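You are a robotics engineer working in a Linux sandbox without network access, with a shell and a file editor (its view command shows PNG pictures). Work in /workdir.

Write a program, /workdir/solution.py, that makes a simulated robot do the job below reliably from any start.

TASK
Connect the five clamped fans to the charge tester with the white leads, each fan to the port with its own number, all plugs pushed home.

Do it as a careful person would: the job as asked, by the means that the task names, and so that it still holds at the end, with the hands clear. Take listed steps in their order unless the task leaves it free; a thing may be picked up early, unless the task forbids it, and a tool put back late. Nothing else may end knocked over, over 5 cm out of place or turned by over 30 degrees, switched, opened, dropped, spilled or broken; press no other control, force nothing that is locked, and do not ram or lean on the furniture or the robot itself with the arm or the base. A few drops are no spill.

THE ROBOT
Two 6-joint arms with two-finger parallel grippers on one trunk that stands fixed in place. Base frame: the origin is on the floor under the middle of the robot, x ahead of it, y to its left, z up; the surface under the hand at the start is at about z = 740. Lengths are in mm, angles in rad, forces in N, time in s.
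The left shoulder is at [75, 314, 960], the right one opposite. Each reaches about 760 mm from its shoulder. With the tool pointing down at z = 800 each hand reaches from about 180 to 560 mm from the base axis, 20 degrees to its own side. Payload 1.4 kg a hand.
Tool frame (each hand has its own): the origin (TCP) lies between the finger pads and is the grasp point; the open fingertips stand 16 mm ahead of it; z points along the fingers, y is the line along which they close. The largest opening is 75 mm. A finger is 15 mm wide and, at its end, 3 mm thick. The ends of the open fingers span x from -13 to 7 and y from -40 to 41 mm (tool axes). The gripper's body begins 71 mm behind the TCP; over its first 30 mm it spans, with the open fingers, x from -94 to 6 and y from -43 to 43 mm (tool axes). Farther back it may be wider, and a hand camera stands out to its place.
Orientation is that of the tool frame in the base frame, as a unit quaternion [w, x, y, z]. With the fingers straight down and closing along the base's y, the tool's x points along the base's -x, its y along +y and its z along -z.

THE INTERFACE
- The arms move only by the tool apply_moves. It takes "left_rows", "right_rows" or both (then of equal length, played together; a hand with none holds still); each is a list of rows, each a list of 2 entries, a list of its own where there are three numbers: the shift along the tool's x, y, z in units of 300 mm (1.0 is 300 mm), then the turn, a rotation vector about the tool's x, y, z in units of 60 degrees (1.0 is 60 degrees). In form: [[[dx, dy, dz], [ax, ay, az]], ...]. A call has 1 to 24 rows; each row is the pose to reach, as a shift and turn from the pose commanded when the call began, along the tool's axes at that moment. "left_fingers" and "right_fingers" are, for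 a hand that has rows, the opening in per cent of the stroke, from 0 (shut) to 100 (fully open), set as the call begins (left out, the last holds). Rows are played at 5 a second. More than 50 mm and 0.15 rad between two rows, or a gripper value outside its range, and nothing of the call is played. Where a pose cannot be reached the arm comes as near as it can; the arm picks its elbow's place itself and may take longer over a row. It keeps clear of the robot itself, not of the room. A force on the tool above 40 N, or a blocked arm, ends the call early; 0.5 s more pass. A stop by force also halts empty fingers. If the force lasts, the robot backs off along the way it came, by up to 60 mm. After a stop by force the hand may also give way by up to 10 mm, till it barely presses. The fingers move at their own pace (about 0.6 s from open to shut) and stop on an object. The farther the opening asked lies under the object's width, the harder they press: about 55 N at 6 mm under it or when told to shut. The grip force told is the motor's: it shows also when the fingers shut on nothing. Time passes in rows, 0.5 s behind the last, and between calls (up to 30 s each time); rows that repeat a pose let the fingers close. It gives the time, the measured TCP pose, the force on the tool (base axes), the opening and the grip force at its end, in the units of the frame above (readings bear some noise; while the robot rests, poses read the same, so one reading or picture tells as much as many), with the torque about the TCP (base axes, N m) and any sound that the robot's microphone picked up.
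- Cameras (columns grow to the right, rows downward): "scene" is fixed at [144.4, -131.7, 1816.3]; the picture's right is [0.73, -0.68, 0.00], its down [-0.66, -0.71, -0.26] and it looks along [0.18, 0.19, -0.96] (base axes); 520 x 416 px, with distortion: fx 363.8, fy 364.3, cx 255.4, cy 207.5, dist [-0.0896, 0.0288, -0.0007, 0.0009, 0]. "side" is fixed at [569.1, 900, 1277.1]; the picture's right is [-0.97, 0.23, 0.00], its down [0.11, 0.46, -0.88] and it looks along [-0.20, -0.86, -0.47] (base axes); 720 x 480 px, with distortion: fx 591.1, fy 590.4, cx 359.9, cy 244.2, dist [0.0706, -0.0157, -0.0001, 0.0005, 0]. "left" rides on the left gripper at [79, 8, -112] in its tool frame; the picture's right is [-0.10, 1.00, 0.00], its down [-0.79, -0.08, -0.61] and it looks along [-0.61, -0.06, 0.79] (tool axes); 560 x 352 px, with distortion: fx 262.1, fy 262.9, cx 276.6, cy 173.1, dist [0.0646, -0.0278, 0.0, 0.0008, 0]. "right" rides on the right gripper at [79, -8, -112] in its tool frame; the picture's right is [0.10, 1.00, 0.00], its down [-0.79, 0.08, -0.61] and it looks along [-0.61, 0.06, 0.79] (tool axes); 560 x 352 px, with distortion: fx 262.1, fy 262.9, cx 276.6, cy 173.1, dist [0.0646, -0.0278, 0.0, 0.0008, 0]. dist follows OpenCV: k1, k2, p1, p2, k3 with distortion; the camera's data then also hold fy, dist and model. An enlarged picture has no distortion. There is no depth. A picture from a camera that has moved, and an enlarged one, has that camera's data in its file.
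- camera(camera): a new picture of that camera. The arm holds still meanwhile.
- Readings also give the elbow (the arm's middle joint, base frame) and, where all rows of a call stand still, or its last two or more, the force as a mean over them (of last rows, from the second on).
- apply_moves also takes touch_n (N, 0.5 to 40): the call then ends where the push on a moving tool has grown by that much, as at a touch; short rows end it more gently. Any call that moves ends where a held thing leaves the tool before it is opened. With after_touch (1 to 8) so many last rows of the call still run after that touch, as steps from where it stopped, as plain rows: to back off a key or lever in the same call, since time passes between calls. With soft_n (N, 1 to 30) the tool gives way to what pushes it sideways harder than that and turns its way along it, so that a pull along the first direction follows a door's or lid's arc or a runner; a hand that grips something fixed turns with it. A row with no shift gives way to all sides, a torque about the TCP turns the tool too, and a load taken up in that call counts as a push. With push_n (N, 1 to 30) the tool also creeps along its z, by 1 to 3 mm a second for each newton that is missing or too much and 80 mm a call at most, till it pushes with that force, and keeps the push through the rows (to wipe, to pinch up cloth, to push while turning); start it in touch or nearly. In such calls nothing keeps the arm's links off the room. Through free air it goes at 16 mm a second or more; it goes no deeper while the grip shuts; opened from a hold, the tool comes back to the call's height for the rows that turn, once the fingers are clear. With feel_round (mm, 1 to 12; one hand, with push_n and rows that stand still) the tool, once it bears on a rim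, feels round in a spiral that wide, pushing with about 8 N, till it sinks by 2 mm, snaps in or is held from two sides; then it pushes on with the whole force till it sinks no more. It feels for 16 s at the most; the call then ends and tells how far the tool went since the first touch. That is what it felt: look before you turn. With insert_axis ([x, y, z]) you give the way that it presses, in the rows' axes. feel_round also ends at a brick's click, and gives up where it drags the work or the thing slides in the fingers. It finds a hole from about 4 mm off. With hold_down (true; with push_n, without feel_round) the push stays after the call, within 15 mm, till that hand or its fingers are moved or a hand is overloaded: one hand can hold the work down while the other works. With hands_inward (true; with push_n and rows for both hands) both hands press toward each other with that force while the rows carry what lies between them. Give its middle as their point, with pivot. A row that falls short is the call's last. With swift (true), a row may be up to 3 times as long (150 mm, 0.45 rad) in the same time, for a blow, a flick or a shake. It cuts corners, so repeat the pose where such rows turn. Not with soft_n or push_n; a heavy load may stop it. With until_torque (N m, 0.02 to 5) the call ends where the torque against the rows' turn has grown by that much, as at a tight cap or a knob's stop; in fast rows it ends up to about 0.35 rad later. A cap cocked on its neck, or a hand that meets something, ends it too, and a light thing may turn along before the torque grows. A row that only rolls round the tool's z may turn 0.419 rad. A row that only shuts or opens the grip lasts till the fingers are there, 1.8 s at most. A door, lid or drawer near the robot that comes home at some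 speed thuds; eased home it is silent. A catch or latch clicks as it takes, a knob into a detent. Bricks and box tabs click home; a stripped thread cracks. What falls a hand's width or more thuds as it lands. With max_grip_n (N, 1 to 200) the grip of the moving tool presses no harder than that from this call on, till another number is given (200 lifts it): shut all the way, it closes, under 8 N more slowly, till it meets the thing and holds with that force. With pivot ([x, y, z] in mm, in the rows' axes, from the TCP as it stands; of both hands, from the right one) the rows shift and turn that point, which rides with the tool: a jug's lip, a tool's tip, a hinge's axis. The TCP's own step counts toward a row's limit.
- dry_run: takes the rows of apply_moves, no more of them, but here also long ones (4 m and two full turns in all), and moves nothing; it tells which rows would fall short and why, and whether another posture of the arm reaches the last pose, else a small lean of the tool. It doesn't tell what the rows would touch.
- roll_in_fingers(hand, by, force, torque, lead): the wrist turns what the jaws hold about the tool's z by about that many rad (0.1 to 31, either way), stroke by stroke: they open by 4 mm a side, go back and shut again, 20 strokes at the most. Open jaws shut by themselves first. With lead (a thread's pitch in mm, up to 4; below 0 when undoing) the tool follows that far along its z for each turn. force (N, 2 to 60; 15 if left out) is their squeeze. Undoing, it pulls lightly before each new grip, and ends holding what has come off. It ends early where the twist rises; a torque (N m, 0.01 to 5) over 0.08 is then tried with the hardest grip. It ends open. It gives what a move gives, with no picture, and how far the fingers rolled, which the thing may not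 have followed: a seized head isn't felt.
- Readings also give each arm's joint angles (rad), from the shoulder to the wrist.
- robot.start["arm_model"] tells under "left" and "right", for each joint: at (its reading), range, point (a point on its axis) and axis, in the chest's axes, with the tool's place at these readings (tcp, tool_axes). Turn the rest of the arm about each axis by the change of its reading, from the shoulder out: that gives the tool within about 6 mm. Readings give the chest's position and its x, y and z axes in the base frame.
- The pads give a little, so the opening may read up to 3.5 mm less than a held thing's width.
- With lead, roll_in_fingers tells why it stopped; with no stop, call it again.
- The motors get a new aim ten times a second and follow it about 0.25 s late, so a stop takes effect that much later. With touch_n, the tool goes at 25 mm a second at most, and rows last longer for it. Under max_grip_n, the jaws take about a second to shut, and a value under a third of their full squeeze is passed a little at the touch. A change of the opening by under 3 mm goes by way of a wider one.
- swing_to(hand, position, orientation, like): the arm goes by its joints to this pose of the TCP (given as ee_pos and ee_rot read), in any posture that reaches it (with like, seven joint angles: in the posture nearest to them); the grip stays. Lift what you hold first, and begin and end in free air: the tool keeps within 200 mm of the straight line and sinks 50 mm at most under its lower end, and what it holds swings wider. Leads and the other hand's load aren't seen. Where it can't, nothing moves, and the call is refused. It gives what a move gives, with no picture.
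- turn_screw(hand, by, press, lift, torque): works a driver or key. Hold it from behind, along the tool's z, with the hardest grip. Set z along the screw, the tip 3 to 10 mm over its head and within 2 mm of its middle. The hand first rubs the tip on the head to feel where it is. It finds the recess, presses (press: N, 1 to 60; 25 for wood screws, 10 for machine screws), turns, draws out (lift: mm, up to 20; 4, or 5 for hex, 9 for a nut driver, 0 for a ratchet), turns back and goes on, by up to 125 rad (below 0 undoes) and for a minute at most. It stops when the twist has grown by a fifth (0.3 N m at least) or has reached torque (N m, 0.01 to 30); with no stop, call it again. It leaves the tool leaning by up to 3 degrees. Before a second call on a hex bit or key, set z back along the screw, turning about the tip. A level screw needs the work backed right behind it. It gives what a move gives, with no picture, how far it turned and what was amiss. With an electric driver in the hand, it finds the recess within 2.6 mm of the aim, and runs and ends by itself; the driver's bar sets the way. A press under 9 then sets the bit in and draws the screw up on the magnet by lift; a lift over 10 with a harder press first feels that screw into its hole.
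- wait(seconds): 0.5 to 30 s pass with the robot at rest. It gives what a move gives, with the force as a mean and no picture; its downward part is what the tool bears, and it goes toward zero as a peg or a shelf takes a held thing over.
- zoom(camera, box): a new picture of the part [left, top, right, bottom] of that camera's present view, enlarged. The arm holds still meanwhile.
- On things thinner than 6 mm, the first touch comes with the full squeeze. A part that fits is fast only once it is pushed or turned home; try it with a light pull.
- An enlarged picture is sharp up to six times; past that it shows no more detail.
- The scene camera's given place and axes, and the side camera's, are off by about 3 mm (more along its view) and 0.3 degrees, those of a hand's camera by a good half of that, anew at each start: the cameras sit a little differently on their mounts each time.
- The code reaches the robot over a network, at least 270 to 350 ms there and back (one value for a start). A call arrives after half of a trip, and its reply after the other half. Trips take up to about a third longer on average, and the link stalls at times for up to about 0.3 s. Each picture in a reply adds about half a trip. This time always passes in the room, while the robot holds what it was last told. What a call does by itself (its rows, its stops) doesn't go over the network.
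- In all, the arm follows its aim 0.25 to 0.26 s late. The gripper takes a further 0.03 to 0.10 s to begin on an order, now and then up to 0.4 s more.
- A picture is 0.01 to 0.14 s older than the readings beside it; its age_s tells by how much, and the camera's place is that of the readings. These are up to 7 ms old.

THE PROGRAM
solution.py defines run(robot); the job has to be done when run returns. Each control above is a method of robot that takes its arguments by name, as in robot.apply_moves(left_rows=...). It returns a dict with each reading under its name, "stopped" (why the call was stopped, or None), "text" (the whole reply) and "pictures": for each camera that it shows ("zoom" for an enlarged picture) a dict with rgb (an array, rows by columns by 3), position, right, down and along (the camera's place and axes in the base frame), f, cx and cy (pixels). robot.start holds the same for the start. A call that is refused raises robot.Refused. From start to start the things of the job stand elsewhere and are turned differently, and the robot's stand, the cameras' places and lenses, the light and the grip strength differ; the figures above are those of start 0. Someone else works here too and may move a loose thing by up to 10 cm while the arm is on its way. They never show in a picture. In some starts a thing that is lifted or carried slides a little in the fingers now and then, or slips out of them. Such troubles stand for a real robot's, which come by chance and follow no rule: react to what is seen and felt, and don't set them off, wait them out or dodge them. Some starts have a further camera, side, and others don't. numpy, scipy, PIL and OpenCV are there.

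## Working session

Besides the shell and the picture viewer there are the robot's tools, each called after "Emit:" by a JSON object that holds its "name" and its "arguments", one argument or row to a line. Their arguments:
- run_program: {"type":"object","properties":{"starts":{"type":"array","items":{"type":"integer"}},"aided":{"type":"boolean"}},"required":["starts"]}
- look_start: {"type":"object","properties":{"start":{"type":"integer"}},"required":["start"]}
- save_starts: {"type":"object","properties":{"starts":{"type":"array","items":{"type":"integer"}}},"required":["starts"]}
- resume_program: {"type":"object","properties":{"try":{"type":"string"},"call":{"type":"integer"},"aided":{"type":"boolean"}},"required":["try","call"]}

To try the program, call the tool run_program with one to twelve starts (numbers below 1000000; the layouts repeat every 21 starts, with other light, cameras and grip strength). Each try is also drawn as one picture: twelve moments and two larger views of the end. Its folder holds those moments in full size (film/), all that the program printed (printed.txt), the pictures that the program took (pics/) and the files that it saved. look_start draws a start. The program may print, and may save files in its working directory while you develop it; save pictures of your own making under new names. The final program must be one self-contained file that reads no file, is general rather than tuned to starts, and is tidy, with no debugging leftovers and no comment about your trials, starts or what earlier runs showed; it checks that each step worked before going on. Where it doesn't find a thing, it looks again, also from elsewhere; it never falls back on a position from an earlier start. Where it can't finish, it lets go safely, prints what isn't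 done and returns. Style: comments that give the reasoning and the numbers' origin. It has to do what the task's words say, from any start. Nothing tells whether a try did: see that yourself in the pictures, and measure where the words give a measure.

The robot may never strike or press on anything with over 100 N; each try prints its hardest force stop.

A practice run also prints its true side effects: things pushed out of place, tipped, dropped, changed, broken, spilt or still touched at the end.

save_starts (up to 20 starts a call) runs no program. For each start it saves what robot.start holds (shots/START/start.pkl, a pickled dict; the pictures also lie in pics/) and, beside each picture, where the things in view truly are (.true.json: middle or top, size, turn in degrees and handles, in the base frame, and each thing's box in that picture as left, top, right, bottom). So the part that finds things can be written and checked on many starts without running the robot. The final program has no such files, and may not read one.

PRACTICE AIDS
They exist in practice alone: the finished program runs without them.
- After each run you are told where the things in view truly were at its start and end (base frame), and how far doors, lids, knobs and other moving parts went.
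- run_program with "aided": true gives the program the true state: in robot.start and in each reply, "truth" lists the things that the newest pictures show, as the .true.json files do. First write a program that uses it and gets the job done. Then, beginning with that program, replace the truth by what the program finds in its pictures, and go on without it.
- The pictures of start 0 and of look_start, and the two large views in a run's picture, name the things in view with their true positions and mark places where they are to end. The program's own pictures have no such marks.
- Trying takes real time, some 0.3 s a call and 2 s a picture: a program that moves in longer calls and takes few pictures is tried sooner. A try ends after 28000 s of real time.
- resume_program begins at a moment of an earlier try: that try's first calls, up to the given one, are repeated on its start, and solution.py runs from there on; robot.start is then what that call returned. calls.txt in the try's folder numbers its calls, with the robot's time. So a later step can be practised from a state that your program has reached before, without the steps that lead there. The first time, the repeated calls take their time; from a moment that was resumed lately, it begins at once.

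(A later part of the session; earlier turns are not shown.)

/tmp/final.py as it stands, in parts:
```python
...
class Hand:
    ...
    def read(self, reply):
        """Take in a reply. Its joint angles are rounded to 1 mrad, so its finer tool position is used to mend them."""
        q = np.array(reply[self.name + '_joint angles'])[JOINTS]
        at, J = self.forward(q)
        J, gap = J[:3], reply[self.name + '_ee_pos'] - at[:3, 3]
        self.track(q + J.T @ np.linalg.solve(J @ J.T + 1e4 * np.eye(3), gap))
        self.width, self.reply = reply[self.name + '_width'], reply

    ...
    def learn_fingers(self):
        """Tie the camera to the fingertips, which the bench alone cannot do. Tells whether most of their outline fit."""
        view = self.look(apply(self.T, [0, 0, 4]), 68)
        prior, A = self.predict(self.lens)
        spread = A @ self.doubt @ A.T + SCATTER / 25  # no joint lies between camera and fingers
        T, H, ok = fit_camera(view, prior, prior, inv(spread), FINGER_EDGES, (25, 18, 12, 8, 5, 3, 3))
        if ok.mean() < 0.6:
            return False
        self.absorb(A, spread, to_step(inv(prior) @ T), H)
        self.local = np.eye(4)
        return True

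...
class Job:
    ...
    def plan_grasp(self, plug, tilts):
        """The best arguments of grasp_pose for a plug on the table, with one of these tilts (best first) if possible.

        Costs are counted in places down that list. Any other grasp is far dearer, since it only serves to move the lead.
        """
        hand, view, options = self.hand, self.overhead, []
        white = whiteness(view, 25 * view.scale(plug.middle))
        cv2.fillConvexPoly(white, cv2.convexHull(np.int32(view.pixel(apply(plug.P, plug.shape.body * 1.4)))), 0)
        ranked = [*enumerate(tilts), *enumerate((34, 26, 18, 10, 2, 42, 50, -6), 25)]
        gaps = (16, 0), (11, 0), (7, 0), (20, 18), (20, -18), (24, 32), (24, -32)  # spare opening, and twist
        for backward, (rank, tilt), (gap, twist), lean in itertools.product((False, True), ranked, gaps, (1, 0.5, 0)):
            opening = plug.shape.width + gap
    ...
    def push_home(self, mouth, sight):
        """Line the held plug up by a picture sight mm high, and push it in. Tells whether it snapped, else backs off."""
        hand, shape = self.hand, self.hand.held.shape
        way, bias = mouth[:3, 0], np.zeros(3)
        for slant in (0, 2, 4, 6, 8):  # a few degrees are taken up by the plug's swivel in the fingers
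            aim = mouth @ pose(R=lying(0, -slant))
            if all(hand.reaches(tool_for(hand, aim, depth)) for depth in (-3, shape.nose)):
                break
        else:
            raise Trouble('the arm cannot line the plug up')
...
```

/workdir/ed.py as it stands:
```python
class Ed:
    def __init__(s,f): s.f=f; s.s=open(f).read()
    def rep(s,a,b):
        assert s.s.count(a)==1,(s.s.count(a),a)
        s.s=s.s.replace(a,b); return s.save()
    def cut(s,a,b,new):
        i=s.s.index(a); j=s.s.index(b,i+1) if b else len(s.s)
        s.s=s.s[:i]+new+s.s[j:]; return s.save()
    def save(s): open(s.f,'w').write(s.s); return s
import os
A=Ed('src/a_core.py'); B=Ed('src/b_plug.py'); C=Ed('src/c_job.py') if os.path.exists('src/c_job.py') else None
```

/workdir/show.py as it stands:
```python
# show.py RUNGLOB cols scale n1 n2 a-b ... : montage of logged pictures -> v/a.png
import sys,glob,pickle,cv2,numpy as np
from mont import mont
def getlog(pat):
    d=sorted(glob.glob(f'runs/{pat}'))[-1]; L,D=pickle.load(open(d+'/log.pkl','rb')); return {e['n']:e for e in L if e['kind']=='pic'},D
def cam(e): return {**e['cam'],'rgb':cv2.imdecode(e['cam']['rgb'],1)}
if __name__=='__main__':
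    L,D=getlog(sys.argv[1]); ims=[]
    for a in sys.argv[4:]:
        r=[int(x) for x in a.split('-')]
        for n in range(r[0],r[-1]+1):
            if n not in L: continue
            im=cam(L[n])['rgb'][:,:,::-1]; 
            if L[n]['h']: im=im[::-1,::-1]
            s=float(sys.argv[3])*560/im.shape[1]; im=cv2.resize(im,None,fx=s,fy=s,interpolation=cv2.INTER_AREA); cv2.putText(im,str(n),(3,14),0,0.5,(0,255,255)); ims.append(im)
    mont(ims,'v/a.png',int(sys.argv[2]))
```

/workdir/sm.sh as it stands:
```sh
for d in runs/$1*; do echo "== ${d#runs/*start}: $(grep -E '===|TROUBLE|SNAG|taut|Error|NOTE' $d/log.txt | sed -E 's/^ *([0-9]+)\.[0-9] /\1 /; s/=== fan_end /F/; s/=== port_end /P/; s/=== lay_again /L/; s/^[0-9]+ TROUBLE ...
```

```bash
        raise Trouble(f'the small plug does not go into fan {n}')

    def stand_up(self, n, goal):
        """Swivel the wide plug to a grip angle: hold it lightly, and bring its tip against the tester's side."""
        hand, G = self.hand, self.hand.held.P
        if n == 5:  # the tester's end is near enough even for a lead that runs under the power cord
            wall = pose([-5, TESTER[0][1], 0], lying(90))
        else:       # its front, to the left of the port and so away from the finished leads
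            wall = pose([TESTER[0][0], min(channel(n) + PITCH / 2, 155), 0])
        first, way = grip_angle(G), wall[:3, 0]

        def tip(angle):
            return apply(spun(G, angle - first), WIDE.tip)

        def against_wall(angle):
            """The tip is 7 to 10 mm down the wall, which keeps fingers and body clear of the tester's upper edge."""
            tilt = np.interp(angle, [45, 92], [-10, 4])
            depth = np.interp(angle - tilt, [35, 55, 80], [-8, -10, -7])
            return wall @ placed(tip(angle), attitude(0, tilt), [-2, 0, depth])

        hand.travel(shifted(against_wall(first), -8 * way), height=55)
        hand.learn(hand.look(), self.landmarks())
        hand.go(shifted(against_wall(first), -way), step=4, rest=0)
        hand.grip(0, squeeze=1, rows=5)
        angle, push = first, 1.4  # it takes 1.5 to 3.5 N, so the push grows for as long as the hand falls behind
        for _ in range(12):
            T = against_wall(min(angle + 15, goal + 2))
            hand.go(T, step=3, way=way, push=[push])
            check_hold(hand)
            while angle < 120 and apply(inv(wall) @ hand.T, tip(angle))[0] > -1:  # the tip cannot be in the wall
                angle += 1
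            log('pivot', push, angle, apply(inv(wall) @ hand.T, tip(angle)))  #DEV
            if angle > goal - 3:
                break
            push = np.clip(push + 0.12 * (T[:3, 3] - hand.T[:3, 3]) @ way, 0.5, 5.5)
        hand.grip(0)
        hand.held = Plug(WIDE, spun(G, angle - first))
        hand.go(shifted(hand.T, -10 * way), wall @ placed(PAD, attitude(0, 0), [-42, 0, 28]), step=12)  # over the mat
        measure_hold(hand, sure=False)

    # The steps for one lead. Each ends with the hand empty, or raises Trouble.

    def fan_end(self, n):
        """Plug a loose lead into fan n. If it cannot be gripped fit for that where it lies, move it into the gap."""
        plug = self.find_loose(n)
        hand, tilts = self.hand, fan_tilts(self.hand, n)
        self.awkward.append(plug.middle)
        plug = self.inspect(plug, plug.shape)
        self.awkward[-1] = plug.middle
        square = self.take(plug, [tilt + np.degrees(np.arcsin(plug.P[2, 0])) for tilt in tilts])
        fit = square and plug.shape is SMALL and tilts and min(tilts) - 5 < grip_angle(hand.held.P) < 53
        self.bystanders = [p for p in self.bystanders if min(norm(p.middle - end) for end in plug.ends) > 20]
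        if fit and n == 5 and at_cord(plug):
            # A plug would jam in the cord's arch, so this lead is not lifted, only drawn ahead toward the fan.
            self.landing[n] = plug.ends[1]
            ahead = max(0, 130 - plug.middle[0])
            hand.go(*[shifted(hand.T, way) for way in ([0, 0, 7], [ahead, 0, 7], [ahead, 0, 40])], step=6)
        else:
            self.bring_over(n)
        if fit:
            self.enter_fan(n)
        else:
            log('NOTE not square')  #DEV
            self.put_down(n)

    def port_end(self, n):
        """Plug the other end of fan n's lead into port n."""
        self.use(self.hand_for(n))
        hand = self.hand
        square = self.take(self.find_wide(n), [28, 22, 34, 16, 10, 40])
        hand.go(shifted(hand.T, (55 if hand.T[0, 3] < 70 else 30) * UP), step=12)  # out from behind the tester
        check_hold(hand)
        if square:
            measure_hold(hand)
        if not square or apply(hand.held.P, CORNER)[2] > HEEL[2] - 1:  # slid that far, it would swivel off the pads
            log('NOTE not square')  #DEV
            self.put_down(n)
            return
        tilt = least_tilt(hand, n)
        for _ in range(6):
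            if grip_angle(hand.held.P) < max(70, 86 + tilt):  # the plug points straight down at 90 plus the tilt
                self.stand_up(n, max(84, 93 + tilt))
                continue
            hand.travel(tool_for(hand, port(n), -14), height=55)
            hand.learn(hand.look(), self.landmarks())
            if self.push_home(port(n), 90):
                self.in_port.add(n)
                self.unchecked.add(n)
                release(hand)
                return
            hand.travel(placed(PAD, attitude(0, 0), [25, channel(n) + PITCH / 2, 55]), height=55)  # over the mat
            measure_hold(hand, sure=False)
        raise Trouble(f'the wide plug does not go into port {n}')

    def seat_again(self, n):
        """Push a small plug home that has crept out."""
        self.unchecked.add(n)
        self.regrip_at_fan(n)
        with suppress(Stopped):
            self.hand.go(shifted(self.hand.T, [3, 0, 0]), step=2, way=socket(n)[:3, 0], push=[3, 5] + shove(16))
        release(self.hand)

    def lay_again(self, n):
        """The wide plug is lost or cannot be got at, but the small one's place is known: lay the lead anew by that."""
        self.regrip_at_fan(n)
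        pull_out(self.hand)
        self.in_fan.remove(n)
        self.hand.go(tool_for(self.hand, shifted(socket(n), 10 * UP), -50), step=12)
        self.bring_over(n)
        self.enter_fan(n)

    def start_over(self, n):
        """The small plug has come out of a finished lead: unplug the wide one too, which makes it a loose lead."""
        self.use(self.hand_for(n))
        plug = seated(WIDE, port(n))
        self.regrip(plug, placed(PAD, attitude(0, max(10, least_tilt(self.hand, n) + 2)), plug.middle))
        pull_out(self.hand)
        self.in_port.remove(n)
        self.bring_over(n)
        self.put_down(n)

    # The order of work

    def next_step(self, n):
        """What lead n needs next, or None if both its plugs are home."""
        if n not in self.in_fan:
            return self.start_over if n in self.in_port else self.fan_end
        if n in self.in_port:
            return self.seat_again if n in self.proud else None
        if n in self.proud or n not in self.landing or self.steps[n][-2:] == [self.port_end] * 2:
            return self.lay_again
        return self.port_end

    def recover(self, n):
        """Empty the hand after a failed step: lay the plug down if there is one, else just open and rise."""
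        hand = self.hand
        for _ in range(3):
            with suppress(Trouble, self.robot.Refused):
                if hand.held and hand.width > 5:
                    hand.go(hand.T, rest=3)
                    self.put_down(n)
                else:
                    release(hand)
                return
            log('recover again')  #DEV
            hand.held = None

    def attempt(self, step, n):
        try:
            if step != self.examine: log('===', step.__name__, n)  #DEV
            step(n)
        except Exception as why:  # whatever went wrong, the hand must not be left gripping or pushing
            self.reasons[n] = why
            log('TROUBLE', why, '' if isinstance(why, (Trouble, self.robot.Refused)) else 'Error ' + traceback.format_exc())  #DEV
            dev_side(self, 'trouble')  #DEV
            self.recover(n)
            if step != self.examine and n in self.in_fan | self.in_port:
                self.unchecked.add(n)
        if self.left.pops or self.right.pops:  # some plug has unlatched, and the sound does not tell which
            log('NOTE pop')  #DEV
            self.left.pops = self.right.pops = 0
            self.unchecked |= self.in_fan | self.in_port

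    def work(self):
        """Go on till a last look at all leads finds nothing that can still be done."""
        surveyed = False
        while True:
            for n in sorted(self.unchecked, reverse=self.hand is self.right):
                self.attempt(self.examine, n)
            self.unchecked = set()
            todo = [n for n, steps in self.steps.items() if self.next_step(n) and len(steps) < MOST_STEPS]
            if DEV['clock'] > DEV.get('cap', 2200): return  #DEV
            if todo:
                n, surveyed = todo[0], False
                step = self.next_step(n)
                self.steps[n].append(step)
                if len(self.steps[n]) % 7 == 0:  # so many failures may come from what the hand has learnt
                    self.hand_for(n).calibrated = False
                self.attempt(step, n)
            elif surveyed:
                return
            else:
                self.unchecked, surveyed = self.in_fan | self.in_port, True

    def withdraw(self):
        for _ in range(3):
            with suppress(Trouble, self.robot.Refused):
                self.park(self.hand)
                return
        print(f'The {self.hand.name} hand could not be moved clear.')

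    def report(self):
        for n in sorted(self.steps):
            ends = [f'fan {n}'] * (n not in self.in_fan or n in self.proud) + [f'port {n}'] * (n not in self.in_port)
            if ends:
                print(f'Not done: no plug is home in {" or ".join(ends)} ({self.reasons.get(n, "no attempt held")}).')
        if not any(map(self.next_step, self.steps)):
            print('All five fans are connected to their ports.')


def run(robot):
    job = Job(robot)
    try:
        job.find_bench()
    except (Trouble, robot.Refused) as why:
        print(f'Not done: no fan is connected ({why}).')
        return
    job.work()
    job.withdraw()
    job.report()
    dev_side(job, 'end')  #DEV
E
sed -i 's/job\.bench/job.base/g' src/dev.py
cat mk.sh
cat > fin.sh <<'E'
# final build: no dev lines
cat src/a_core.py src/b_plug.py src/c_job.py | grep -v '#DEV$' > ${1:-solution.py}; python3 -m py_compile ${1:-solution.py}; wc -l ${1:-solution.py}; awk 'length>120 {print FILENAME": "FNR": "length}' ${1:-solution.py}
E
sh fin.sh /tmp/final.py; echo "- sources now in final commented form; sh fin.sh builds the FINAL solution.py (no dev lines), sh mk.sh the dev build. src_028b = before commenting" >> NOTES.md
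```

```text
cat src/a_core.py src/b_plug.py src/c_job.py $1 src/dev.py > solution.py
1658 /tmp/final.py
/tmp/final.py: 516: 121
/tmp/final.py: 1233: 121
/tmp/final.py: 1403: 121
```

```bash
cd /workdir && python3 - <<'E'
from ed import *
A.rep("Tie the camera to the fingertips, which the bench alone cannot do. Tells whether most of their outline fit.","Tie the camera to the fingertips, which the bench alone cannot do. Tells whether their outline fit.")
C.rep("Any other grasp is far dearer, since it only serves to move the lead.","Any other grasp is far dearer, as it only serves to move the lead.")
C.rep("Line the held plug up by a picture sight mm high, and push it in. Tells whether it snapped, else backs off.","Line the held plug up by a picture sight mm high and push it in. Tells if it snapped, else backs off.")
E
sh fin.sh /tmp/final.py
cat > lint.py <<'E'
import ast,sys,builtins,symtable,re
src=open(sys.argv[1]).read(); top=symtable.symtable(src,'f','exec')
G={s.get_name() for s in top.get_symbols() if s.is_assigned() or s.is_imported() or s.is_namespace()}
def walk(t):
    for s in t.get_symbols():
        if s.is_global() and s.is_referenced() and s.get_name() not in G and not hasattr(builtins,s.get_name()): print('undefined',t.get_name(),s.get_name())
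    for c in t.get_children(): walk(c)
walk(top)
tree=ast.parse(src)
for f in ast.walk(tree):
    if isinstance(f,ast.FunctionDef):
        st={n.id for n in ast.walk(f) if isinstance(n,ast.Name) and isinstance(n.ctx,ast.Store)}|{a.arg for a in f.args.args}
        ld={n.id for n in ast.walk(f) if isinstance(n,ast.Name) and isinstance(n.ctx,ast.Load)}
        if st-ld-{'_','self'}: print('unused local',f.name,st-ld-{'_','self'})
        if st&G: print('shadows',f.name,st&G)
loads={n.id for n in ast.walk(tree) if isinstance(n,ast.Name) and isinstance(n.ctx,ast.Load)}|{n.attr for n in ast.walk(tree) if isinstance(n,ast.Attribute) and isinstance(n.ctx,ast.Load)}
defs=G|{f.name for f in ast.walk(tree) if isinstance(f,ast.FunctionDef)}|{n.attr for n in ast.walk(tree) if isinstance(n,ast.Attribute) and isinstance(n.ctx,ast.Store)}
print('unused',defs-loads)
own={n.attr for n in ast.walk(tree) if isinstance(n,ast.Attribute) and isinstance(n.ctx,ast.Load) and ast.unparse(n.value).split('.')[-1] in ('self','hand','job','plug','view','shape','held','found','home')}
print('unknown attrs',own-defs)
E
python3 lint.py /tmp/final.py
cat > t16.py <<'E'
import glob,numpy as np,time
from show import getlog,cam
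def load(d):
    g={'log':lambda *a:0,'dev_found':lambda *a:0}
    for f in ('a_core','b_plug','c_job'): exec(open(d+'/'+f+'.py').read(),g)
    return g
O,N=load('src_028b'),load('src')
for k in ('TESTER_EDGES','SOCKET_EDGES','FINGER_EDGES'): print(k,O[k].shape,N[k].shape,np.abs(O[k]-N[k]).max() if O[k].shape==N[k].shape else '')
print(np.abs(O['WIDE'].points-N['WIDE'].points).max(),np.abs(O['SMALL'].points-N['SMALL'].points).max(),np.abs(O['hand_points'](30)-N['hand_points'](30)).max())
L,D=getlog('028_start62'); n=0
for e in L.values():
    if e['h'] and 'fit' in e and e['cam']['f']>300 and e.get('what')is None and n<12:
        n+=1; out=[]
        for g in (O,N):
            v=g['View'](cam(e)); v.T=e['T']; v.lens=e['lens']; v.opening=e['w']; t=time.time()
            out.append((g['identify'](v,e['fit'][4][:3,3]),round(time.time()-t,2)))
        print(out)
E
python3 t16.py
```

```text
1658 /tmp/final.py
shadows lying {'dip', 'roll'}
shadows tester_edges {'_'}
shadows find_edges {'dip'}
shadows fit_camera {'_'}
shadows match_tester {'_'}
shadows fit_plug {'_'}
shadows match_postures {'_'}
shadows identify {'dip', 'roll'}
shadows grasp_pose {'roll'}
shadows inverse {'_'}
shadows learn {'_'}
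shadows scan {'_'}
shadows follow {'dip', 'roll'}
shadows find_loose {'_'}
shadows lay {'roll'}
shadows resting_pose {'_', 'dip', 'roll'}
shadows stand_up {'_'}
shadows port_end {'_'}
shadows recover {'_'}
shadows withdraw {'_'}
unused {'run', '_', '__init__'}
unknown attrs {'append'}
TESTER_EDGES (340, 10) (340, 10) 0.0
SOCKET_EDGES (226, 10) (226, 10) 0.0
FINGER_EDGES (86, 10) (88, 10) 
1.7763568394002505e-15 1.7763568394002505e-15 0.0
[(None, 0.15), (None, 0.15)]
[(None, 0.14), (None, 0.14)]
[(None, 0.14), (None, 0.15)]
[(None, 0.14), (None, 0.15)]
[(small(177.3 -304.5 -29.8|h18 p-1 r-1|1.00), 0.38), (small(177.3 -304.5 -29.8|h18 p-1 r-1|1.00), 0.39)]
[(None, 0.14), (None, 0.15)]
[(wide(98.2 -86.0 -25.4|h14 p-19 r-0|1.00), 0.41), (wide(98.2 -86.0 -25.4|h14 p-19 r-0|1.00), 0.45)]
[(small(60.2 -252.9 -32.4|h2 p2 r8|0.86), 0.45), (small(60.2 -252.9 -32.4|h2 p2 r8|0.86), 0.43)]
[(small(56.7 -289.9 -29.3|h-0 p-2 r2|1.00), 0.41), (small(56.7 -289.9 -29.3|h-0 p-2 r2|1.00), 0.42)]
[(None, 0.15), (None, 0.15)]
[(None, 0.42), (None, 0.43)]
[(small(58.2 -290.0 -29.3|h1 p-1 r-1|1.00), 0.44), (small(58.2 -290.0 -29.3|h1 p-1 r-1|1.00), 0.43)]
```

```bash
cd /workdir && sh mk.sh && python3 -m py_compile solution.py && python3 lint.py solution.py | grep -v shadows
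```

```text
unused {'_', '__init__', 'time', '__repr__'}
unknown attrs {'append'}
```

Emit:
{"name": "run_program", "arguments": {
  "starts": [230,223,229,210,212,214,216,218,220,221,222,225]
}}

```text
start 230: the program ran to its end; ended at 1177 s after 552 calls; force stops 0; side effects: none; picture: runs/029_start230/film.png
truly, at the start (base frame, mm): charging lead middle [404.0, 376.0, 742.0]; wide plug middle [488.0, 417.0, 744.0], turned -77.0 degrees; small plug middle [497.0, 376.0, 744.0], turned -77.0 degrees; charging lead middle [523.0, 320.0, 742.0]; wide plug middle [615.0, 303.0, 744.0], turned -114.0 degrees; small plug middle [598.0, 264.0, 744.0], turned -114.0 degrees; charging lead middle [386.0, 178.0, 742.0]; wide plug middle [474.0, 207.0, 744.0], turned -85.0 degrees; small plug middle [478.0, 165.0, 744.0], turned -85.0 degrees; charging lead middle [411.0, -351.0, 742.0]; wide plug middle [502.0, -329.0, 744.0], turned -89.0 degrees; small plug middle [502.0, -371.0, 744.0], turned -89.0 degrees; charging lead middle [530.0, -399.0, 742.0]; wide plug middle [609.0, -347.0, 744.0], turned -72.0 degrees; small plug middle [621.0, -387.0, 744.0], turned -72.0 degrees
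truly, at the end (base frame, mm): charging lead middle [495.0, 21.0, 791.0]; wide plug middle [446.0, 60.0, 786.0], turned -90.0 degrees; small plug middle [613.0, 60.0, 790.0], turned -90.0 degrees; charging lead middle [495.0, -49.0, 791.0]; wide plug middle [445.0, -10.0, 786.0], turned -90.0 degrees; small plug middle [613.0, -10.0, 790.0], turned -90.0 degrees; charging lead middle [496.0, -120.0, 794.0]; wide plug middle [446.0, -80.0, 786.0], turned -90.0 degrees; small plug middle [613.0, -80.0, 791.0], turned -90.0 degrees; charging lead middle [496.0, -190.0, 792.0]; wide plug middle [446.0, -150.0, 786.0], turned -90.0 degrees; small plug middle [613.0, -150.0, 791.0], turned -90.0 degrees; charging lead middle [497.0, -262.0, 807.0]; wide plug middle [446.0, -220.0, 786.0], turned -90.0 degrees; small plug middle [613.0, -220.0, 790.0], turned -90.0 degrees
All five fans are connected to their ports.

start 223: the program ran to its end; ended at 1218 s after 638 calls; force stops 0; side effects: none; picture: runs/029_start223/film.png
truly, at the start (base frame, mm): charging lead middle [488.0, 260.0, 742.0]; wide plug middle [571.0, 308.0, 744.0], turned -67.0 degrees; small plug middle [575.0, 272.0, 744.0], turned -67.0 degrees; charging lead middle [340.0, 264.0, 742.0]; wide plug middle [419.0, 313.0, 744.0], turned -71.0 degrees; small plug middle [432.0, 274.0, 744.0], turned -71.0 degrees; charging lead middle [516.0, 195.0, 742.0]; wide plug middle [606.0, 216.0, 744.0], turned -87.0 degrees; small plug middle [606.0, 175.0, 744.0], turned -89.0 degrees; charging lead middle [369.0, -286.0, 742.0]; wide plug middle [461.0, -296.0, 744.0], turned -109.0 degrees; small plug middle [447.0, -336.0, 744.0], turned -109.0 degrees; charging lead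 middle [408.0, -408.0, 742.0]; wide plug middle [501.0, -399.0, 744.0], turned -98.0 degrees; small plug middle [495.0, -441.0, 744.0], turned -98.0 degrees
truly, at the end (base frame, mm): charging lead middle [446.0, -69.0, 791.0]; wide plug middle [396.0, -30.0, 786.0], turned -90.0 degrees; small plug middle [563.0, -30.0, 790.0], turned -90.0 degrees; charging lead middle [446.0, 1.0, 791.0]; wide plug middle [396.0, 40.0, 786.0], turned -90.0 degrees; small plug middle [563.0, 40.0, 790.0], turned -90.0 degrees; charging lead middle [445.0, 71.0, 792.0]; wide plug middle [396.0, 110.0, 786.0], turned -90.0 degrees; small plug middle [563.0, 110.0, 790.0], turned -90.0 degrees; charging lead middle [445.0, -210.0, 809.0]; wide plug middle [396.0, -170.0, 786.0], turned -90.0 degrees; small plug middle [563.0, -170.0, 790.0], turned -90.0 degrees; charging lead middle [446.0, -139.0, 792.0]; wide plug middle [396.0, -100.0, 786.0], turned -90.0 degrees; small plug middle [563.0, -100.0, 791.0], turned -90.0 degrees
All five fans are connected to their ports.

start 229: the program ran to its end; ended at 1067 s after 518 calls; force stops 0; side effects: none; picture: runs/029_start229/film.png
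truly, at the start (base frame, mm): charging lead middle [325.0, 310.0, 742.0]; wide plug middle [404.0, 359.0, 744.0], turned -71.0 degrees; small plug middle [417.0, 319.0, 744.0], turned -71.0 degrees; charging lead middle [566.0, 191.0, 742.0]; wide plug middle [631.0, 201.0, 744.0], turned -56.0 degrees; small plug middle [654.0, 166.0, 744.0], turned -56.0 degrees; charging lead middle [448.0, 135.0, 742.0]; wide plug middle [530.0, 179.0, 744.0], turned -75.0 degrees; small plug middle [541.0, 139.0, 744.0], turned -75.0 degrees; charging lead middle [365.0, -363.0, 742.0]; wide plug middle [446.0, -317.0, 744.0], turned -74.0 degrees; small plug middle [457.0, -358.0, 744.0], turned -74.0 degrees; charging lead middle [502.0, -383.0, 742.0]; wide plug middle [594.0, -358.0, 744.0], turned -94.0 degrees; small plug middle [591.0, -400.0, 744.0], turned -94.0 degrees
truly, at the end (base frame, mm): charging lead middle [445.0, 21.0, 793.0]; wide plug middle [396.0, 60.0, 786.0], turned -90.0 degrees; small plug middle [563.0, 60.0, 791.0], turned -90.0 degrees; charging lead middle [435.0, -32.0, 791.0]; wide plug middle [396.0, -10.0, 786.0], turned -90.0 degrees; small plug middle [563.0, -10.0, 790.0], turned -90.0 degrees; charging lead middle [445.0, -119.0, 792.0]; wide plug middle [396.0, -80.0, 786.0], turned -90.0 degrees; small plug middle [563.0, -80.0, 790.0], turned -90.0 degrees; charging lead middle [445.0, -189.0, 793.0]; wide plug middle [396.0, -150.0, 786.0], turned -90.0 degrees; small plug middle [563.0, -150.0, 790.0], turned -90.0 degrees; charging lead middle [447.0, -261.0, 810.0]; wide plug middle [396.0, -220.0, 786.0], turned -90.0 degrees; small plug middle [563.0, -220.0, 790.0], turned -90.0 degrees
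All five fans are connected to their ports.

start 210: the program ran to its end; ended at 1035 s after 500 calls; force stops 0; side effects: none; picture: runs/029_start210/film.png
truly, at the start (base frame, mm): charging lead middle [543.0, 265.0, 742.0]; wide plug middle [603.0, 335.0, 744.0], turned -54.0 degrees; small plug middle [628.0, 301.0, 744.0], turned -54.0 degrees; charging lead middle [449.0, 347.0, 742.0]; wide plug middle [538.0, 374.0, 744.0], turned -86.0 degrees; small plug middle [541.0, 332.0, 744.0], turned -86.0 degrees; charging lead middle [355.0, 238.0, 742.0]; wide plug middle [424.0, 300.0, 744.0], turned -61.0 degrees; small plug middle [444.0, 263.0, 744.0], turned -61.0 degrees; charging lead middle [437.0, -157.0, 757.0]; wide plug middle [464.0, -85.0, 744.0], turned -104.0 degrees; small plug middle [455.0, -125.0, 745.0], turned -104.0 degrees; charging lead middle [521.0, -167.0, 742.0]; wide plug middle [610.0, -195.0, 744.0], turned -121.0 degrees; small plug middle [588.0, -231.0, 744.0], turned -121.0 degrees
truly, at the end (base frame, mm): charging lead middle [446.0, 121.0, 792.0]; wide plug middle [396.0, 160.0, 786.0], turned -90.0 degrees; small plug middle [563.0, 160.0, 791.0], turned -90.0 degrees; charging lead middle [446.0, 51.0, 792.0]; wide plug middle [396.0, 90.0, 786.0], turned -90.0 degrees; small plug middle [563.0, 90.0, 790.0], turned -90.0 degrees; charging lead middle [446.0, -19.0, 792.0]; wide plug middle [396.0, 20.0, 786.0], turned -90.0 degrees; small plug middle [563.0, 20.0, 791.0], turned -90.0 degrees; charging lead middle [454.0, -146.0, 778.0]; wide plug middle [396.0, -120.0, 786.0], turned -90.0 degrees; small plug middle [563.0, -120.0, 791.0], turned -90.0 degrees; charging lead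 middle [446.0, -89.0, 792.0]; wide plug middle [396.0, -50.0, 786.0], turned -90.0 degrees; small plug middle [563.0, -50.0, 790.0], turned -90.0 degrees
All five fans are connected to their ports.

start 212: the program ran to its end; ended at 1069 s after 530 calls; force stops 0; side effects: none; picture: runs/029_start212/film.png
truly, at the start (base frame, mm): charging lead middle [379.0, 366.0, 742.0]; wide plug middle [470.0, 385.0, 744.0], turned -91.0 degrees; small plug middle [469.0, 343.0, 744.0], turned -91.0 degrees; charging lead middle [310.0, 306.0, 742.0]; wide plug middle [398.0, 274.0, 744.0], turned -123.0 degrees; small plug middle [375.0, 239.0, 744.0], turned -123.0 degrees; charging lead middle [449.0, 134.0, 742.0]; wide plug middle [530.0, 169.0, 744.0], turned -70.0 degrees; small plug middle [544.0, 129.0, 744.0], turned -70.0 degrees; charging lead middle [422.0, -211.0, 791.0]; wide plug middle [491.0, -208.0, 744.0], turned -120.0 degrees; small plug middle [470.0, -245.0, 744.0], turned -120.0 degrees; charging lead middle [469.0, -375.0, 742.0]; wide plug middle [561.0, -379.0, 744.0], turned -106.0 degrees; small plug middle [550.0, -420.0, 744.0], turned -106.0 degrees
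truly, at the end (base frame, mm): charging lead middle [446.0, -49.0, 791.0]; wide plug middle [396.0, -10.0, 786.0], turned -90.0 degrees; small plug middle [563.0, -10.0, 790.0], turned -90.0 degrees; charging lead middle [445.0, 21.0, 792.0]; wide plug middle [396.0, 60.0, 786.0], turned -90.0 degrees; small plug middle [563.0, 60.0, 791.0], turned -90.0 degrees; charging lead middle [434.0, -106.0, 798.0]; wide plug middle [396.0, -80.0, 786.0], turned -90.0 degrees; small plug middle [563.0, -80.0, 790.0], turned -90.0 degrees; charging lead middle [467.0, -257.0, 840.0]; wide plug middle [396.0, -220.0, 786.0], turned -90.0 degrees; small plug middle [563.0, -220.0, 790.0], turned -90.0 degrees; charging lead middle [446.0, -189.0, 792.0]; wide plug middle [396.0, -150.0, 786.0], turned -90.0 degrees; small plug middle [563.0, -150.0, 790.0], turned -90.0 degrees
All five fans are connected to their ports.

start 214: the program ran to its end; ended at 1057 s after 521 calls; force stops 0; side effects: none; picture: runs/029_start214/film.png
truly, at the start (base frame, mm): charging lead middle [482.0, 456.0, 742.0]; wide plug middle [568.0, 420.0, 744.0], turned -126.0 degrees; small plug middle [543.0, 386.0, 744.0], turned -126.0 degrees; charging lead middle [294.0, 298.0, 742.0]; wide plug middle [381.0, 328.0, 744.0], turned -84.0 degrees; small plug middle [386.0, 286.0, 744.0], turned -84.0 degrees; charging lead middle [380.0, 196.0, 742.0]; wide plug middle [462.0, 180.0, 744.0], turned -100.0 degrees; small plug middle [455.0, 138.0, 744.0], turned -100.0 degrees; charging lead middle [398.0, -267.0, 742.0]; wide plug middle [480.0, -224.0, 744.0], turned -75.0 degrees; small plug middle [491.0, -264.0, 744.0], turned -75.0 degrees; charging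 lead middle [356.0, -392.0, 742.0]; wide plug middle [447.0, -410.0, 744.0], turned -114.0 degrees; small plug middle [430.0, -448.0, 744.0], turned -114.0 degrees
truly, at the end (base frame, mm): charging lead middle [446.0, 1.0, 792.0]; wide plug middle [396.0, 40.0, 786.0], turned -90.0 degrees; small plug middle [563.0, 40.0, 791.0], turned -90.0 degrees; charging lead middle [446.0, 71.0, 792.0]; wide plug middle [396.0, 110.0, 786.0], turned -90.0 degrees; small plug middle [563.0, 110.0, 791.0], turned -90.0 degrees; charging lead middle [449.0, -55.0, 791.0]; wide plug middle [396.0, -30.0, 786.0], turned -90.0 degrees; small plug middle [563.0, -30.0, 790.0], turned -90.0 degrees; charging lead middle [444.0, -209.0, 809.0]; wide plug middle [396.0, -170.0, 786.0], turned -90.0 degrees; small plug middle [563.0, -170.0, 790.0], turned -90.0 degrees; charging lead middle [446.0, -139.0, 792.0]; wide plug middle [396.0, -100.0, 786.0], turned -90.0 degrees; small plug middle [563.0, -100.0, 791.0], turned -90.0 degrees
All five fans are connected to their ports.

start 216: the program ran to its end; ended at 1113 s after 535 calls; force stops 0; side effects: none; picture: runs/029_start216/film.png
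truly, at the start (base frame, mm): charging lead middle [402.0, 466.0, 742.0]; wide plug middle [488.0, 502.0, 744.0], turned -81.0 degrees; small plug middle [494.0, 460.0, 744.0], turned -81.0 degrees; charging lead middle [479.0, 371.0, 742.0]; wide plug middle [572.0, 372.0, 744.0], turned -103.0 degrees; small plug middle [563.0, 331.0, 744.0], turned -103.0 degrees; charging lead middle [416.0, 257.0, 742.0]; wide plug middle [506.0, 233.0, 744.0], turned -118.0 degrees; small plug middle [486.0, 196.0, 744.0], turned -118.0 degrees; charging lead middle [514.0, -203.0, 742.0]; wide plug middle [605.0, -187.0, 744.0], turned -93.0 degrees; small plug middle [602.0, -229.0, 744.0], turned -93.0 degrees; charging lead middle [381.0, -422.0, 742.0]; wide plug middle [444.0, -354.0, 744.0], turned -56.0 degrees; small plug middle [467.0, -389.0, 744.0], turned -56.0 degrees
truly, at the end (base frame, mm): charging lead middle [446.0, 121.0, 792.0]; wide plug middle [396.0, 160.0, 786.0], turned -90.0 degrees; small plug middle [563.0, 160.0, 790.0], turned -90.0 degrees; charging lead middle [445.0, 51.0, 792.0]; wide plug middle [396.0, 90.0, 786.0], turned -90.0 degrees; small plug middle [563.0, 90.0, 790.0], turned -90.0 degrees; charging lead middle [445.0, -19.0, 792.0]; wide plug middle [396.0, 20.0, 786.0], turned -90.0 degrees; small plug middle [563.0, 20.0, 790.0], turned -90.0 degrees; charging lead middle [445.0, -159.0, 809.0]; wide plug middle [396.0, -120.0, 786.0], turned -90.0 degrees; small plug middle [563.0, -120.0, 790.0], turned -90.0 degrees; charging lead middle [446.0, -89.0, 792.0]; wide plug middle [396.0, -50.0, 786.0], turned -90.0 degrees; small plug middle [563.0, -50.0, 791.0], turned -90.0 degrees
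All five fans are connected to their ports.

start 218: the program ran to its end; ended at 1047 s after 519 calls; force stops 0; side effects: none; picture: runs/029_start218/film.png
truly, at the start (base frame, mm): charging lead middle [479.0, 475.0, 742.0]; wide plug middle [572.0, 485.0, 744.0], turned -97.0 degrees; small plug middle [566.0, 443.0, 744.0], turned -97.0 degrees; charging lead middle [464.0, 414.0, 742.0]; wide plug middle [552.0, 386.0, 744.0], turned -121.0 degrees; small plug middle [530.0, 350.0, 744.0], turned -121.0 degrees; charging lead middle [431.0, 216.0, 742.0]; wide plug middle [503.0, 177.0, 744.0], turned -112.0 degrees; small plug middle [487.0, 138.0, 744.0], turned -112.0 degrees; charging lead middle [289.0, -289.0, 742.0]; wide plug middle [360.0, -228.0, 744.0], turned -62.0 degrees; small plug middle [379.0, -265.0, 744.0], turned -62.0 degrees; charging lead middle [556.0, -339.0, 742.0]; wide plug middle [619.0, -271.0, 744.0], turned -55.0 degrees; small plug middle [642.0, -305.0, 744.0], turned -55.0 degrees
truly, at the end (base frame, mm): charging lead middle [446.0, 121.0, 792.0]; wide plug middle [396.0, 160.0, 786.0], turned -90.0 degrees; small plug middle [563.0, 160.0, 791.0], turned -90.0 degrees; charging lead middle [446.0, 51.0, 792.0]; wide plug middle [396.0, 90.0, 786.0], turned -90.0 degrees; small plug middle [563.0, 90.0, 791.0], turned -90.0 degrees; charging lead middle [443.0, -9.0, 793.0]; wide plug middle [396.0, 20.0, 786.0], turned -90.0 degrees; small plug middle [563.0, 20.0, 791.0], turned -90.0 degrees; charging lead middle [446.0, -90.0, 792.0]; wide plug middle [396.0, -50.0, 786.0], turned -90.0 degrees; small plug middle [563.0, -50.0, 791.0], turned -90.0 degrees; charging lead middle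 [445.0, -160.0, 810.0]; wide plug middle [396.0, -120.0, 786.0], turned -90.0 degrees; small plug middle [563.0, -120.0, 790.0], turned -90.0 degrees
All five fans are connected to their ports.

start 220: the program ran to its end; ended at 1149 s after 565 calls; force stops 0; side effects: none; picture: runs/029_start220/film.png
truly, at the start (base frame, mm): charging lead middle [259.0, 510.0, 742.0]; wide plug middle [351.0, 499.0, 744.0], turned -110.0 degrees; small plug middle [337.0, 459.0, 744.0], turned -110.0 degrees; charging lead middle [487.0, 235.0, 742.0]; wide plug middle [562.0, 290.0, 744.0], turned -67.0 degrees; small plug middle [579.0, 251.0, 744.0], turned -67.0 degrees; charging lead middle [403.0, 185.0, 742.0]; wide plug middle [461.0, 171.0, 744.0], turned -73.0 degrees; small plug middle [473.0, 131.0, 744.0], turned -73.0 degrees; charging lead middle [257.0, -197.0, 742.0]; wide plug middle [346.0, -226.0, 744.0], turned -121.0 degrees; small plug middle [324.0, -262.0, 744.0], turned -121.0 degrees; charging lead middle [517.0, -307.0, 742.0]; wide plug middle [581.0, -240.0, 744.0], turned -57.0 degrees; small plug middle [604.0, -275.0, 744.0], turned -57.0 degrees
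truly, at the end (base frame, mm): charging lead middle [396.0, 121.0, 793.0]; wide plug middle [346.0, 160.0, 786.0], turned -90.0 degrees; small plug middle [513.0, 160.0, 790.0], turned -90.0 degrees; charging lead middle [397.0, 48.0, 800.0]; wide plug middle [346.0, 90.0, 786.0], turned -90.0 degrees; small plug middle [513.0, 90.0, 791.0], turned -90.0 degrees; charging lead middle [388.0, 46.0, 789.0]; wide plug middle [346.0, 20.0, 786.0], turned -90.0 degrees; small plug middle [513.0, 20.0, 790.0], turned -90.0 degrees; charging lead middle [396.0, -90.0, 794.0]; wide plug middle [346.0, -50.0, 786.0], turned -90.0 degrees; small plug middle [513.0, -50.0, 790.0], turned -90.0 degrees; charging lead middle [395.0, -159.0, 809.0]; wide plug middle [346.0, -120.0, 786.0], turned -90.0 degrees; small plug middle [513.0, -120.0, 790.0], turned -90.0 degrees
All five fans are connected to their ports.

start 221: the program ran to its end; ended at 1237 s after 573 calls; force stops 0; side effects: none; picture: runs/029_start221/film.png
truly, at the start (base frame, mm): charging lead middle [382.0, 440.0, 742.0]; wide plug middle [474.0, 445.0, 744.0], turned -100.0 degrees; small plug middle [467.0, 404.0, 744.0], turned -100.0 degrees; charging lead middle [540.0, 365.0, 742.0]; wide plug middle [619.0, 414.0, 744.0], turned -72.0 degrees; small plug middle [632.0, 374.0, 744.0], turned -72.0 degrees; charging lead middle [471.0, 265.0, 760.0]; wide plug middle [543.0, 317.0, 744.0], turned -73.0 degrees; small plug middle [556.0, 276.0, 744.0], turned -73.0 degrees; charging lead middle [505.0, -178.0, 742.0]; wide plug middle [569.0, -111.0, 744.0], turned -57.0 degrees; small plug middle [592.0, -146.0, 744.0], turned -57.0 degrees; charging lead middle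 [421.0, -248.0, 742.0]; wide plug middle [510.0, -277.0, 744.0], turned -121.0 degrees; small plug middle [488.0, -313.0, 744.0], turned -121.0 degrees
truly, at the end (base frame, mm): charging lead middle [497.0, 169.0, 790.0]; wide plug middle [446.0, 210.0, 786.0], turned -90.0 degrees; small plug middle [613.0, 210.0, 790.0], turned -90.0 degrees; charging lead middle [496.0, 101.0, 791.0]; wide plug middle [446.0, 140.0, 786.0], turned -90.0 degrees; small plug middle [613.0, 140.0, 790.0], turned -90.0 degrees; charging lead middle [501.0, 26.0, 815.0]; wide plug middle [446.0, 70.0, 786.0], turned -90.0 degrees; small plug middle [613.0, 70.0, 791.0], turned -89.0 degrees; charging lead middle [495.0, -110.0, 809.0]; wide plug middle [446.0, -70.0, 786.0], turned -89.0 degrees; small plug middle [613.0, -70.0, 790.0], turned -90.0 degrees; charging lead middle [494.0, -40.0, 791.0]; wide plug middle [446.0, 0.0, 786.0], turned -89.0 degrees; small plug middle [613.0, 0.0, 790.0], turned -90.0 degrees
All five fans are connected to their ports.

start 222: the program ran to its end; ended at 1113 s after 532 calls; force stops 0; side effects: none; picture: runs/029_start222/film.png
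truly, at the start (base frame, mm): charging lead middle [283.0, 426.0, 742.0]; wide plug middle [378.0, 443.0, 744.0], turned -86.0 degrees; small plug middle [369.0, 401.0, 744.0], turned -93.0 degrees; charging lead middle [269.0, 356.0, 742.0]; wide plug middle [353.0, 316.0, 744.0], turned -128.0 degrees; small plug middle [328.0, 283.0, 744.0], turned -129.0 degrees; charging lead middle [403.0, 210.0, 742.0]; wide plug middle [472.0, 273.0, 744.0], turned -60.0 degrees; small plug middle [492.0, 237.0, 744.0], turned -60.0 degrees; charging lead middle [359.0, -257.0, 742.0]; wide plug middle [452.0, -256.0, 744.0], turned -103.0 degrees; small plug middle [442.0, -297.0, 744.0], turned -103.0 degrees; charging lead middle [460.0, -360.0, 742.0]; wide plug middle [552.0, -362.0, 744.0], turned -105.0 degrees; small plug middle [542.0, -403.0, 744.0], turned -105.0 degrees
truly, at the end (base frame, mm): charging lead middle [396.0, 71.0, 791.0]; wide plug middle [346.0, 110.0, 786.0], turned -90.0 degrees; small plug middle [513.0, 110.0, 791.0], turned -90.0 degrees; charging lead middle [396.0, 1.0, 791.0]; wide plug middle [346.0, 40.0, 786.0], turned -90.0 degrees; small plug middle [513.0, 40.0, 790.0], turned -90.0 degrees; charging lead middle [396.0, -69.0, 792.0]; wide plug middle [346.0, -30.0, 786.0], turned -90.0 degrees; small plug middle [513.0, -30.0, 791.0], turned -90.0 degrees; charging lead middle [395.0, -210.0, 809.0]; wide plug middle [346.0, -170.0, 786.0], turned -90.0 degrees; small plug middle [513.0, -170.0, 790.0], turned -90.0 degrees; charging lead middle [396.0, -141.0, 797.0]; wide plug middle [346.0, -100.0, 786.0], turned -90.0 degrees; small plug middle [513.0, -100.0, 790.0], turned -90.0 degrees
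All five fans are connected to their ports.

start 225: the program ran to its end; ended at 1081 s after 493 calls; force stops 0; side effects: none; picture: runs/029_start225/film.png
truly, at the start (base frame, mm): charging lead middle [519.0, 406.0, 742.0]; wide plug middle [593.0, 462.0, 744.0], turned -66.0 degrees; small plug middle [610.0, 424.0, 744.0], turned -66.0 degrees; charging lead middle [315.0, 336.0, 742.0]; wide plug middle [406.0, 357.0, 744.0], turned -90.0 degrees; small plug middle [406.0, 315.0, 744.0], turned -90.0 degrees; charging lead middle [471.0, 241.0, 742.0]; wide plug middle [554.0, 255.0, 744.0], turned -96.0 degrees; small plug middle [550.0, 213.0, 744.0], turned -96.0 degrees; charging lead middle [423.0, -191.0, 742.0]; wide plug middle [485.0, -122.0, 744.0], turned -55.0 degrees; small plug middle [509.0, -156.0, 744.0], turned -55.0 degrees; charging lead middle [470.0, -261.0, 742.0]; wide plug middle [561.0, -280.0, 744.0], turned -115.0 degrees; small plug middle [543.0, -318.0, 744.0], turned -115.0 degrees
truly, at the end (base frame, mm): charging lead middle [445.0, 101.0, 792.0]; wide plug middle [396.0, 140.0, 786.0], turned -90.0 degrees; small plug middle [563.0, 140.0, 790.0], turned -90.0 degrees; charging lead middle [445.0, 172.0, 792.0]; wide plug middle [396.0, 210.0, 786.0], turned -90.0 degrees; small plug middle [563.0, 210.0, 790.0], turned -90.0 degrees; charging lead middle [445.0, 32.0, 796.0]; wide plug middle [396.0, 70.0, 786.0], turned -90.0 degrees; small plug middle [563.0, 70.0, 791.0], turned -90.0 degrees; charging lead middle [445.0, -110.0, 808.0]; wide plug middle [396.0, -70.0, 786.0], turned -90.0 degrees; small plug middle [563.0, -70.0, 790.0], turned -90.0 degrees; charging lead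 middle [446.0, -39.0, 792.0]; wide plug middle [396.0, 0.0, 786.0], turned -90.0 degrees; small plug middle [563.0, 0.0, 790.0], turned -90.0 degrees
All five fans are connected to their ports.
```

```bash
cd /workdir && cp -r src src_029 && ls && sh sm.sh 029 50 600 | head -120
```

```text
__pycache__
an1.py
an10.py
an11.py
an2.py
an3.py
an4.py
an5.py
an6.py
an7.py
an8.py
an9.py
at.py
base0.py
cal.pkl
dv.py
e1.py
e2.py
ed.py
ex.py
exp.py
expc.py
fin.sh
fits.py
fr.py
kin.py
lay.py
ld.py
lg.sh
lint.py
mk.sh
mont.py
ov.py
pics
poses.pkl
ps.py
runs
shots
show.py
sm.sh
solution.py
src
src_016
src_017
src_020
src_024
src_027
src_028
src_028b
src_029
start0
t1.py
t10.py
t11.py
t12.py
t13.py
t14.py
t15.py
t16.py
t2.py
t3.py
t4.py
t5.py
t6.py
t7.py
t8.py
t9.py
tag.py
tc.py
trk.py
util.py
v
== 210: 5 F5;102 P5;207 F4;317 P4;403 F3;542 P3;635 F2;735 P2;819 F1;916 P1;
== 212: 6 F5;100 P5;213 F4;319 P4;410 F3;532 P3;621 F2;731 P2;830 F1;948 P1;
== 214: 5 F5;129 P5;220 F4;327 P4;415 F3;548 P3;642 F2;739 P2;825 F1;940 P1;
== 216: 5 F5;124 P5;!fingers do not get down beside the wide plug ;171 P5;265 F4;366 P4;461 F3;605 P3;694 F2;792 P2;885 F1;988 P1;
== 218: 7 F5;133 P5;226 F4;346 P4;434 F3;558 P3;642 F2;743 P2;830 F1;926 P1;
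== 220: 7 F5;134 P5;236 F4;369 P4;462 F3;599 P3;693 F2;801 P2;896 F1;1022 P1;
== 221: 5 F5;125 P5;222 F4;336 P4;440 F3;579 P3;671 F2;770 P2;857 F1;1110 P1;
== 222: 6 F5;130 P5;228 F4;332 P4;426 F3;559 P3;648 F2;772 P2;868 F1;981 P1;
== 223: 7 F5;130 P5;218 F4;323 P4;410 F3;!fingers cannot get at the small plug ;471 F3;580 P3;686 F2;810 P2;908 F1;*not square;992 F1;1097 P1;
== 225: 5 F5;127 P5;225 F4;332 P4;421 F3;554 P3;642 F2;751 P2;842 F1;955 P1;
== 229: 7 F5;135 P5;227 F4;334 P4;422 F3;547 P3;641 F2;737 P2;827 F1;942 P1;
== 230: 5 F5;129 P5;229 F4;336 P4;427 F3;*not square;544 F3;650 P3;739 F2;842 P2;935 F1;1046 P1;
```

```bash
cd /workdir && sh fin.sh && wc -l solution.py && python3 lint.py solution.py | grep -v shadows; grep -n -i -E "\blog\b|dev_|DEV|open\(|imwrite|pickle|truth" solution.py | head
```

```text
1658 solution.py
1658 solution.py
unused {'_', '__init__', 'run'}
unknown attrs {'append'}
293:    profile = np.log(sample(view.gray, uv[:, None] + at[None, :, None] * n[:, None]) + 300) * 400
403:        """Set error, by which the truth differs from the readings, and its covariance doubt to what is known unseen.
562:            likely = d @ inv(spread) @ d < (80 if free else 200)  # within 9 standard deviations, or 14 under load
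```

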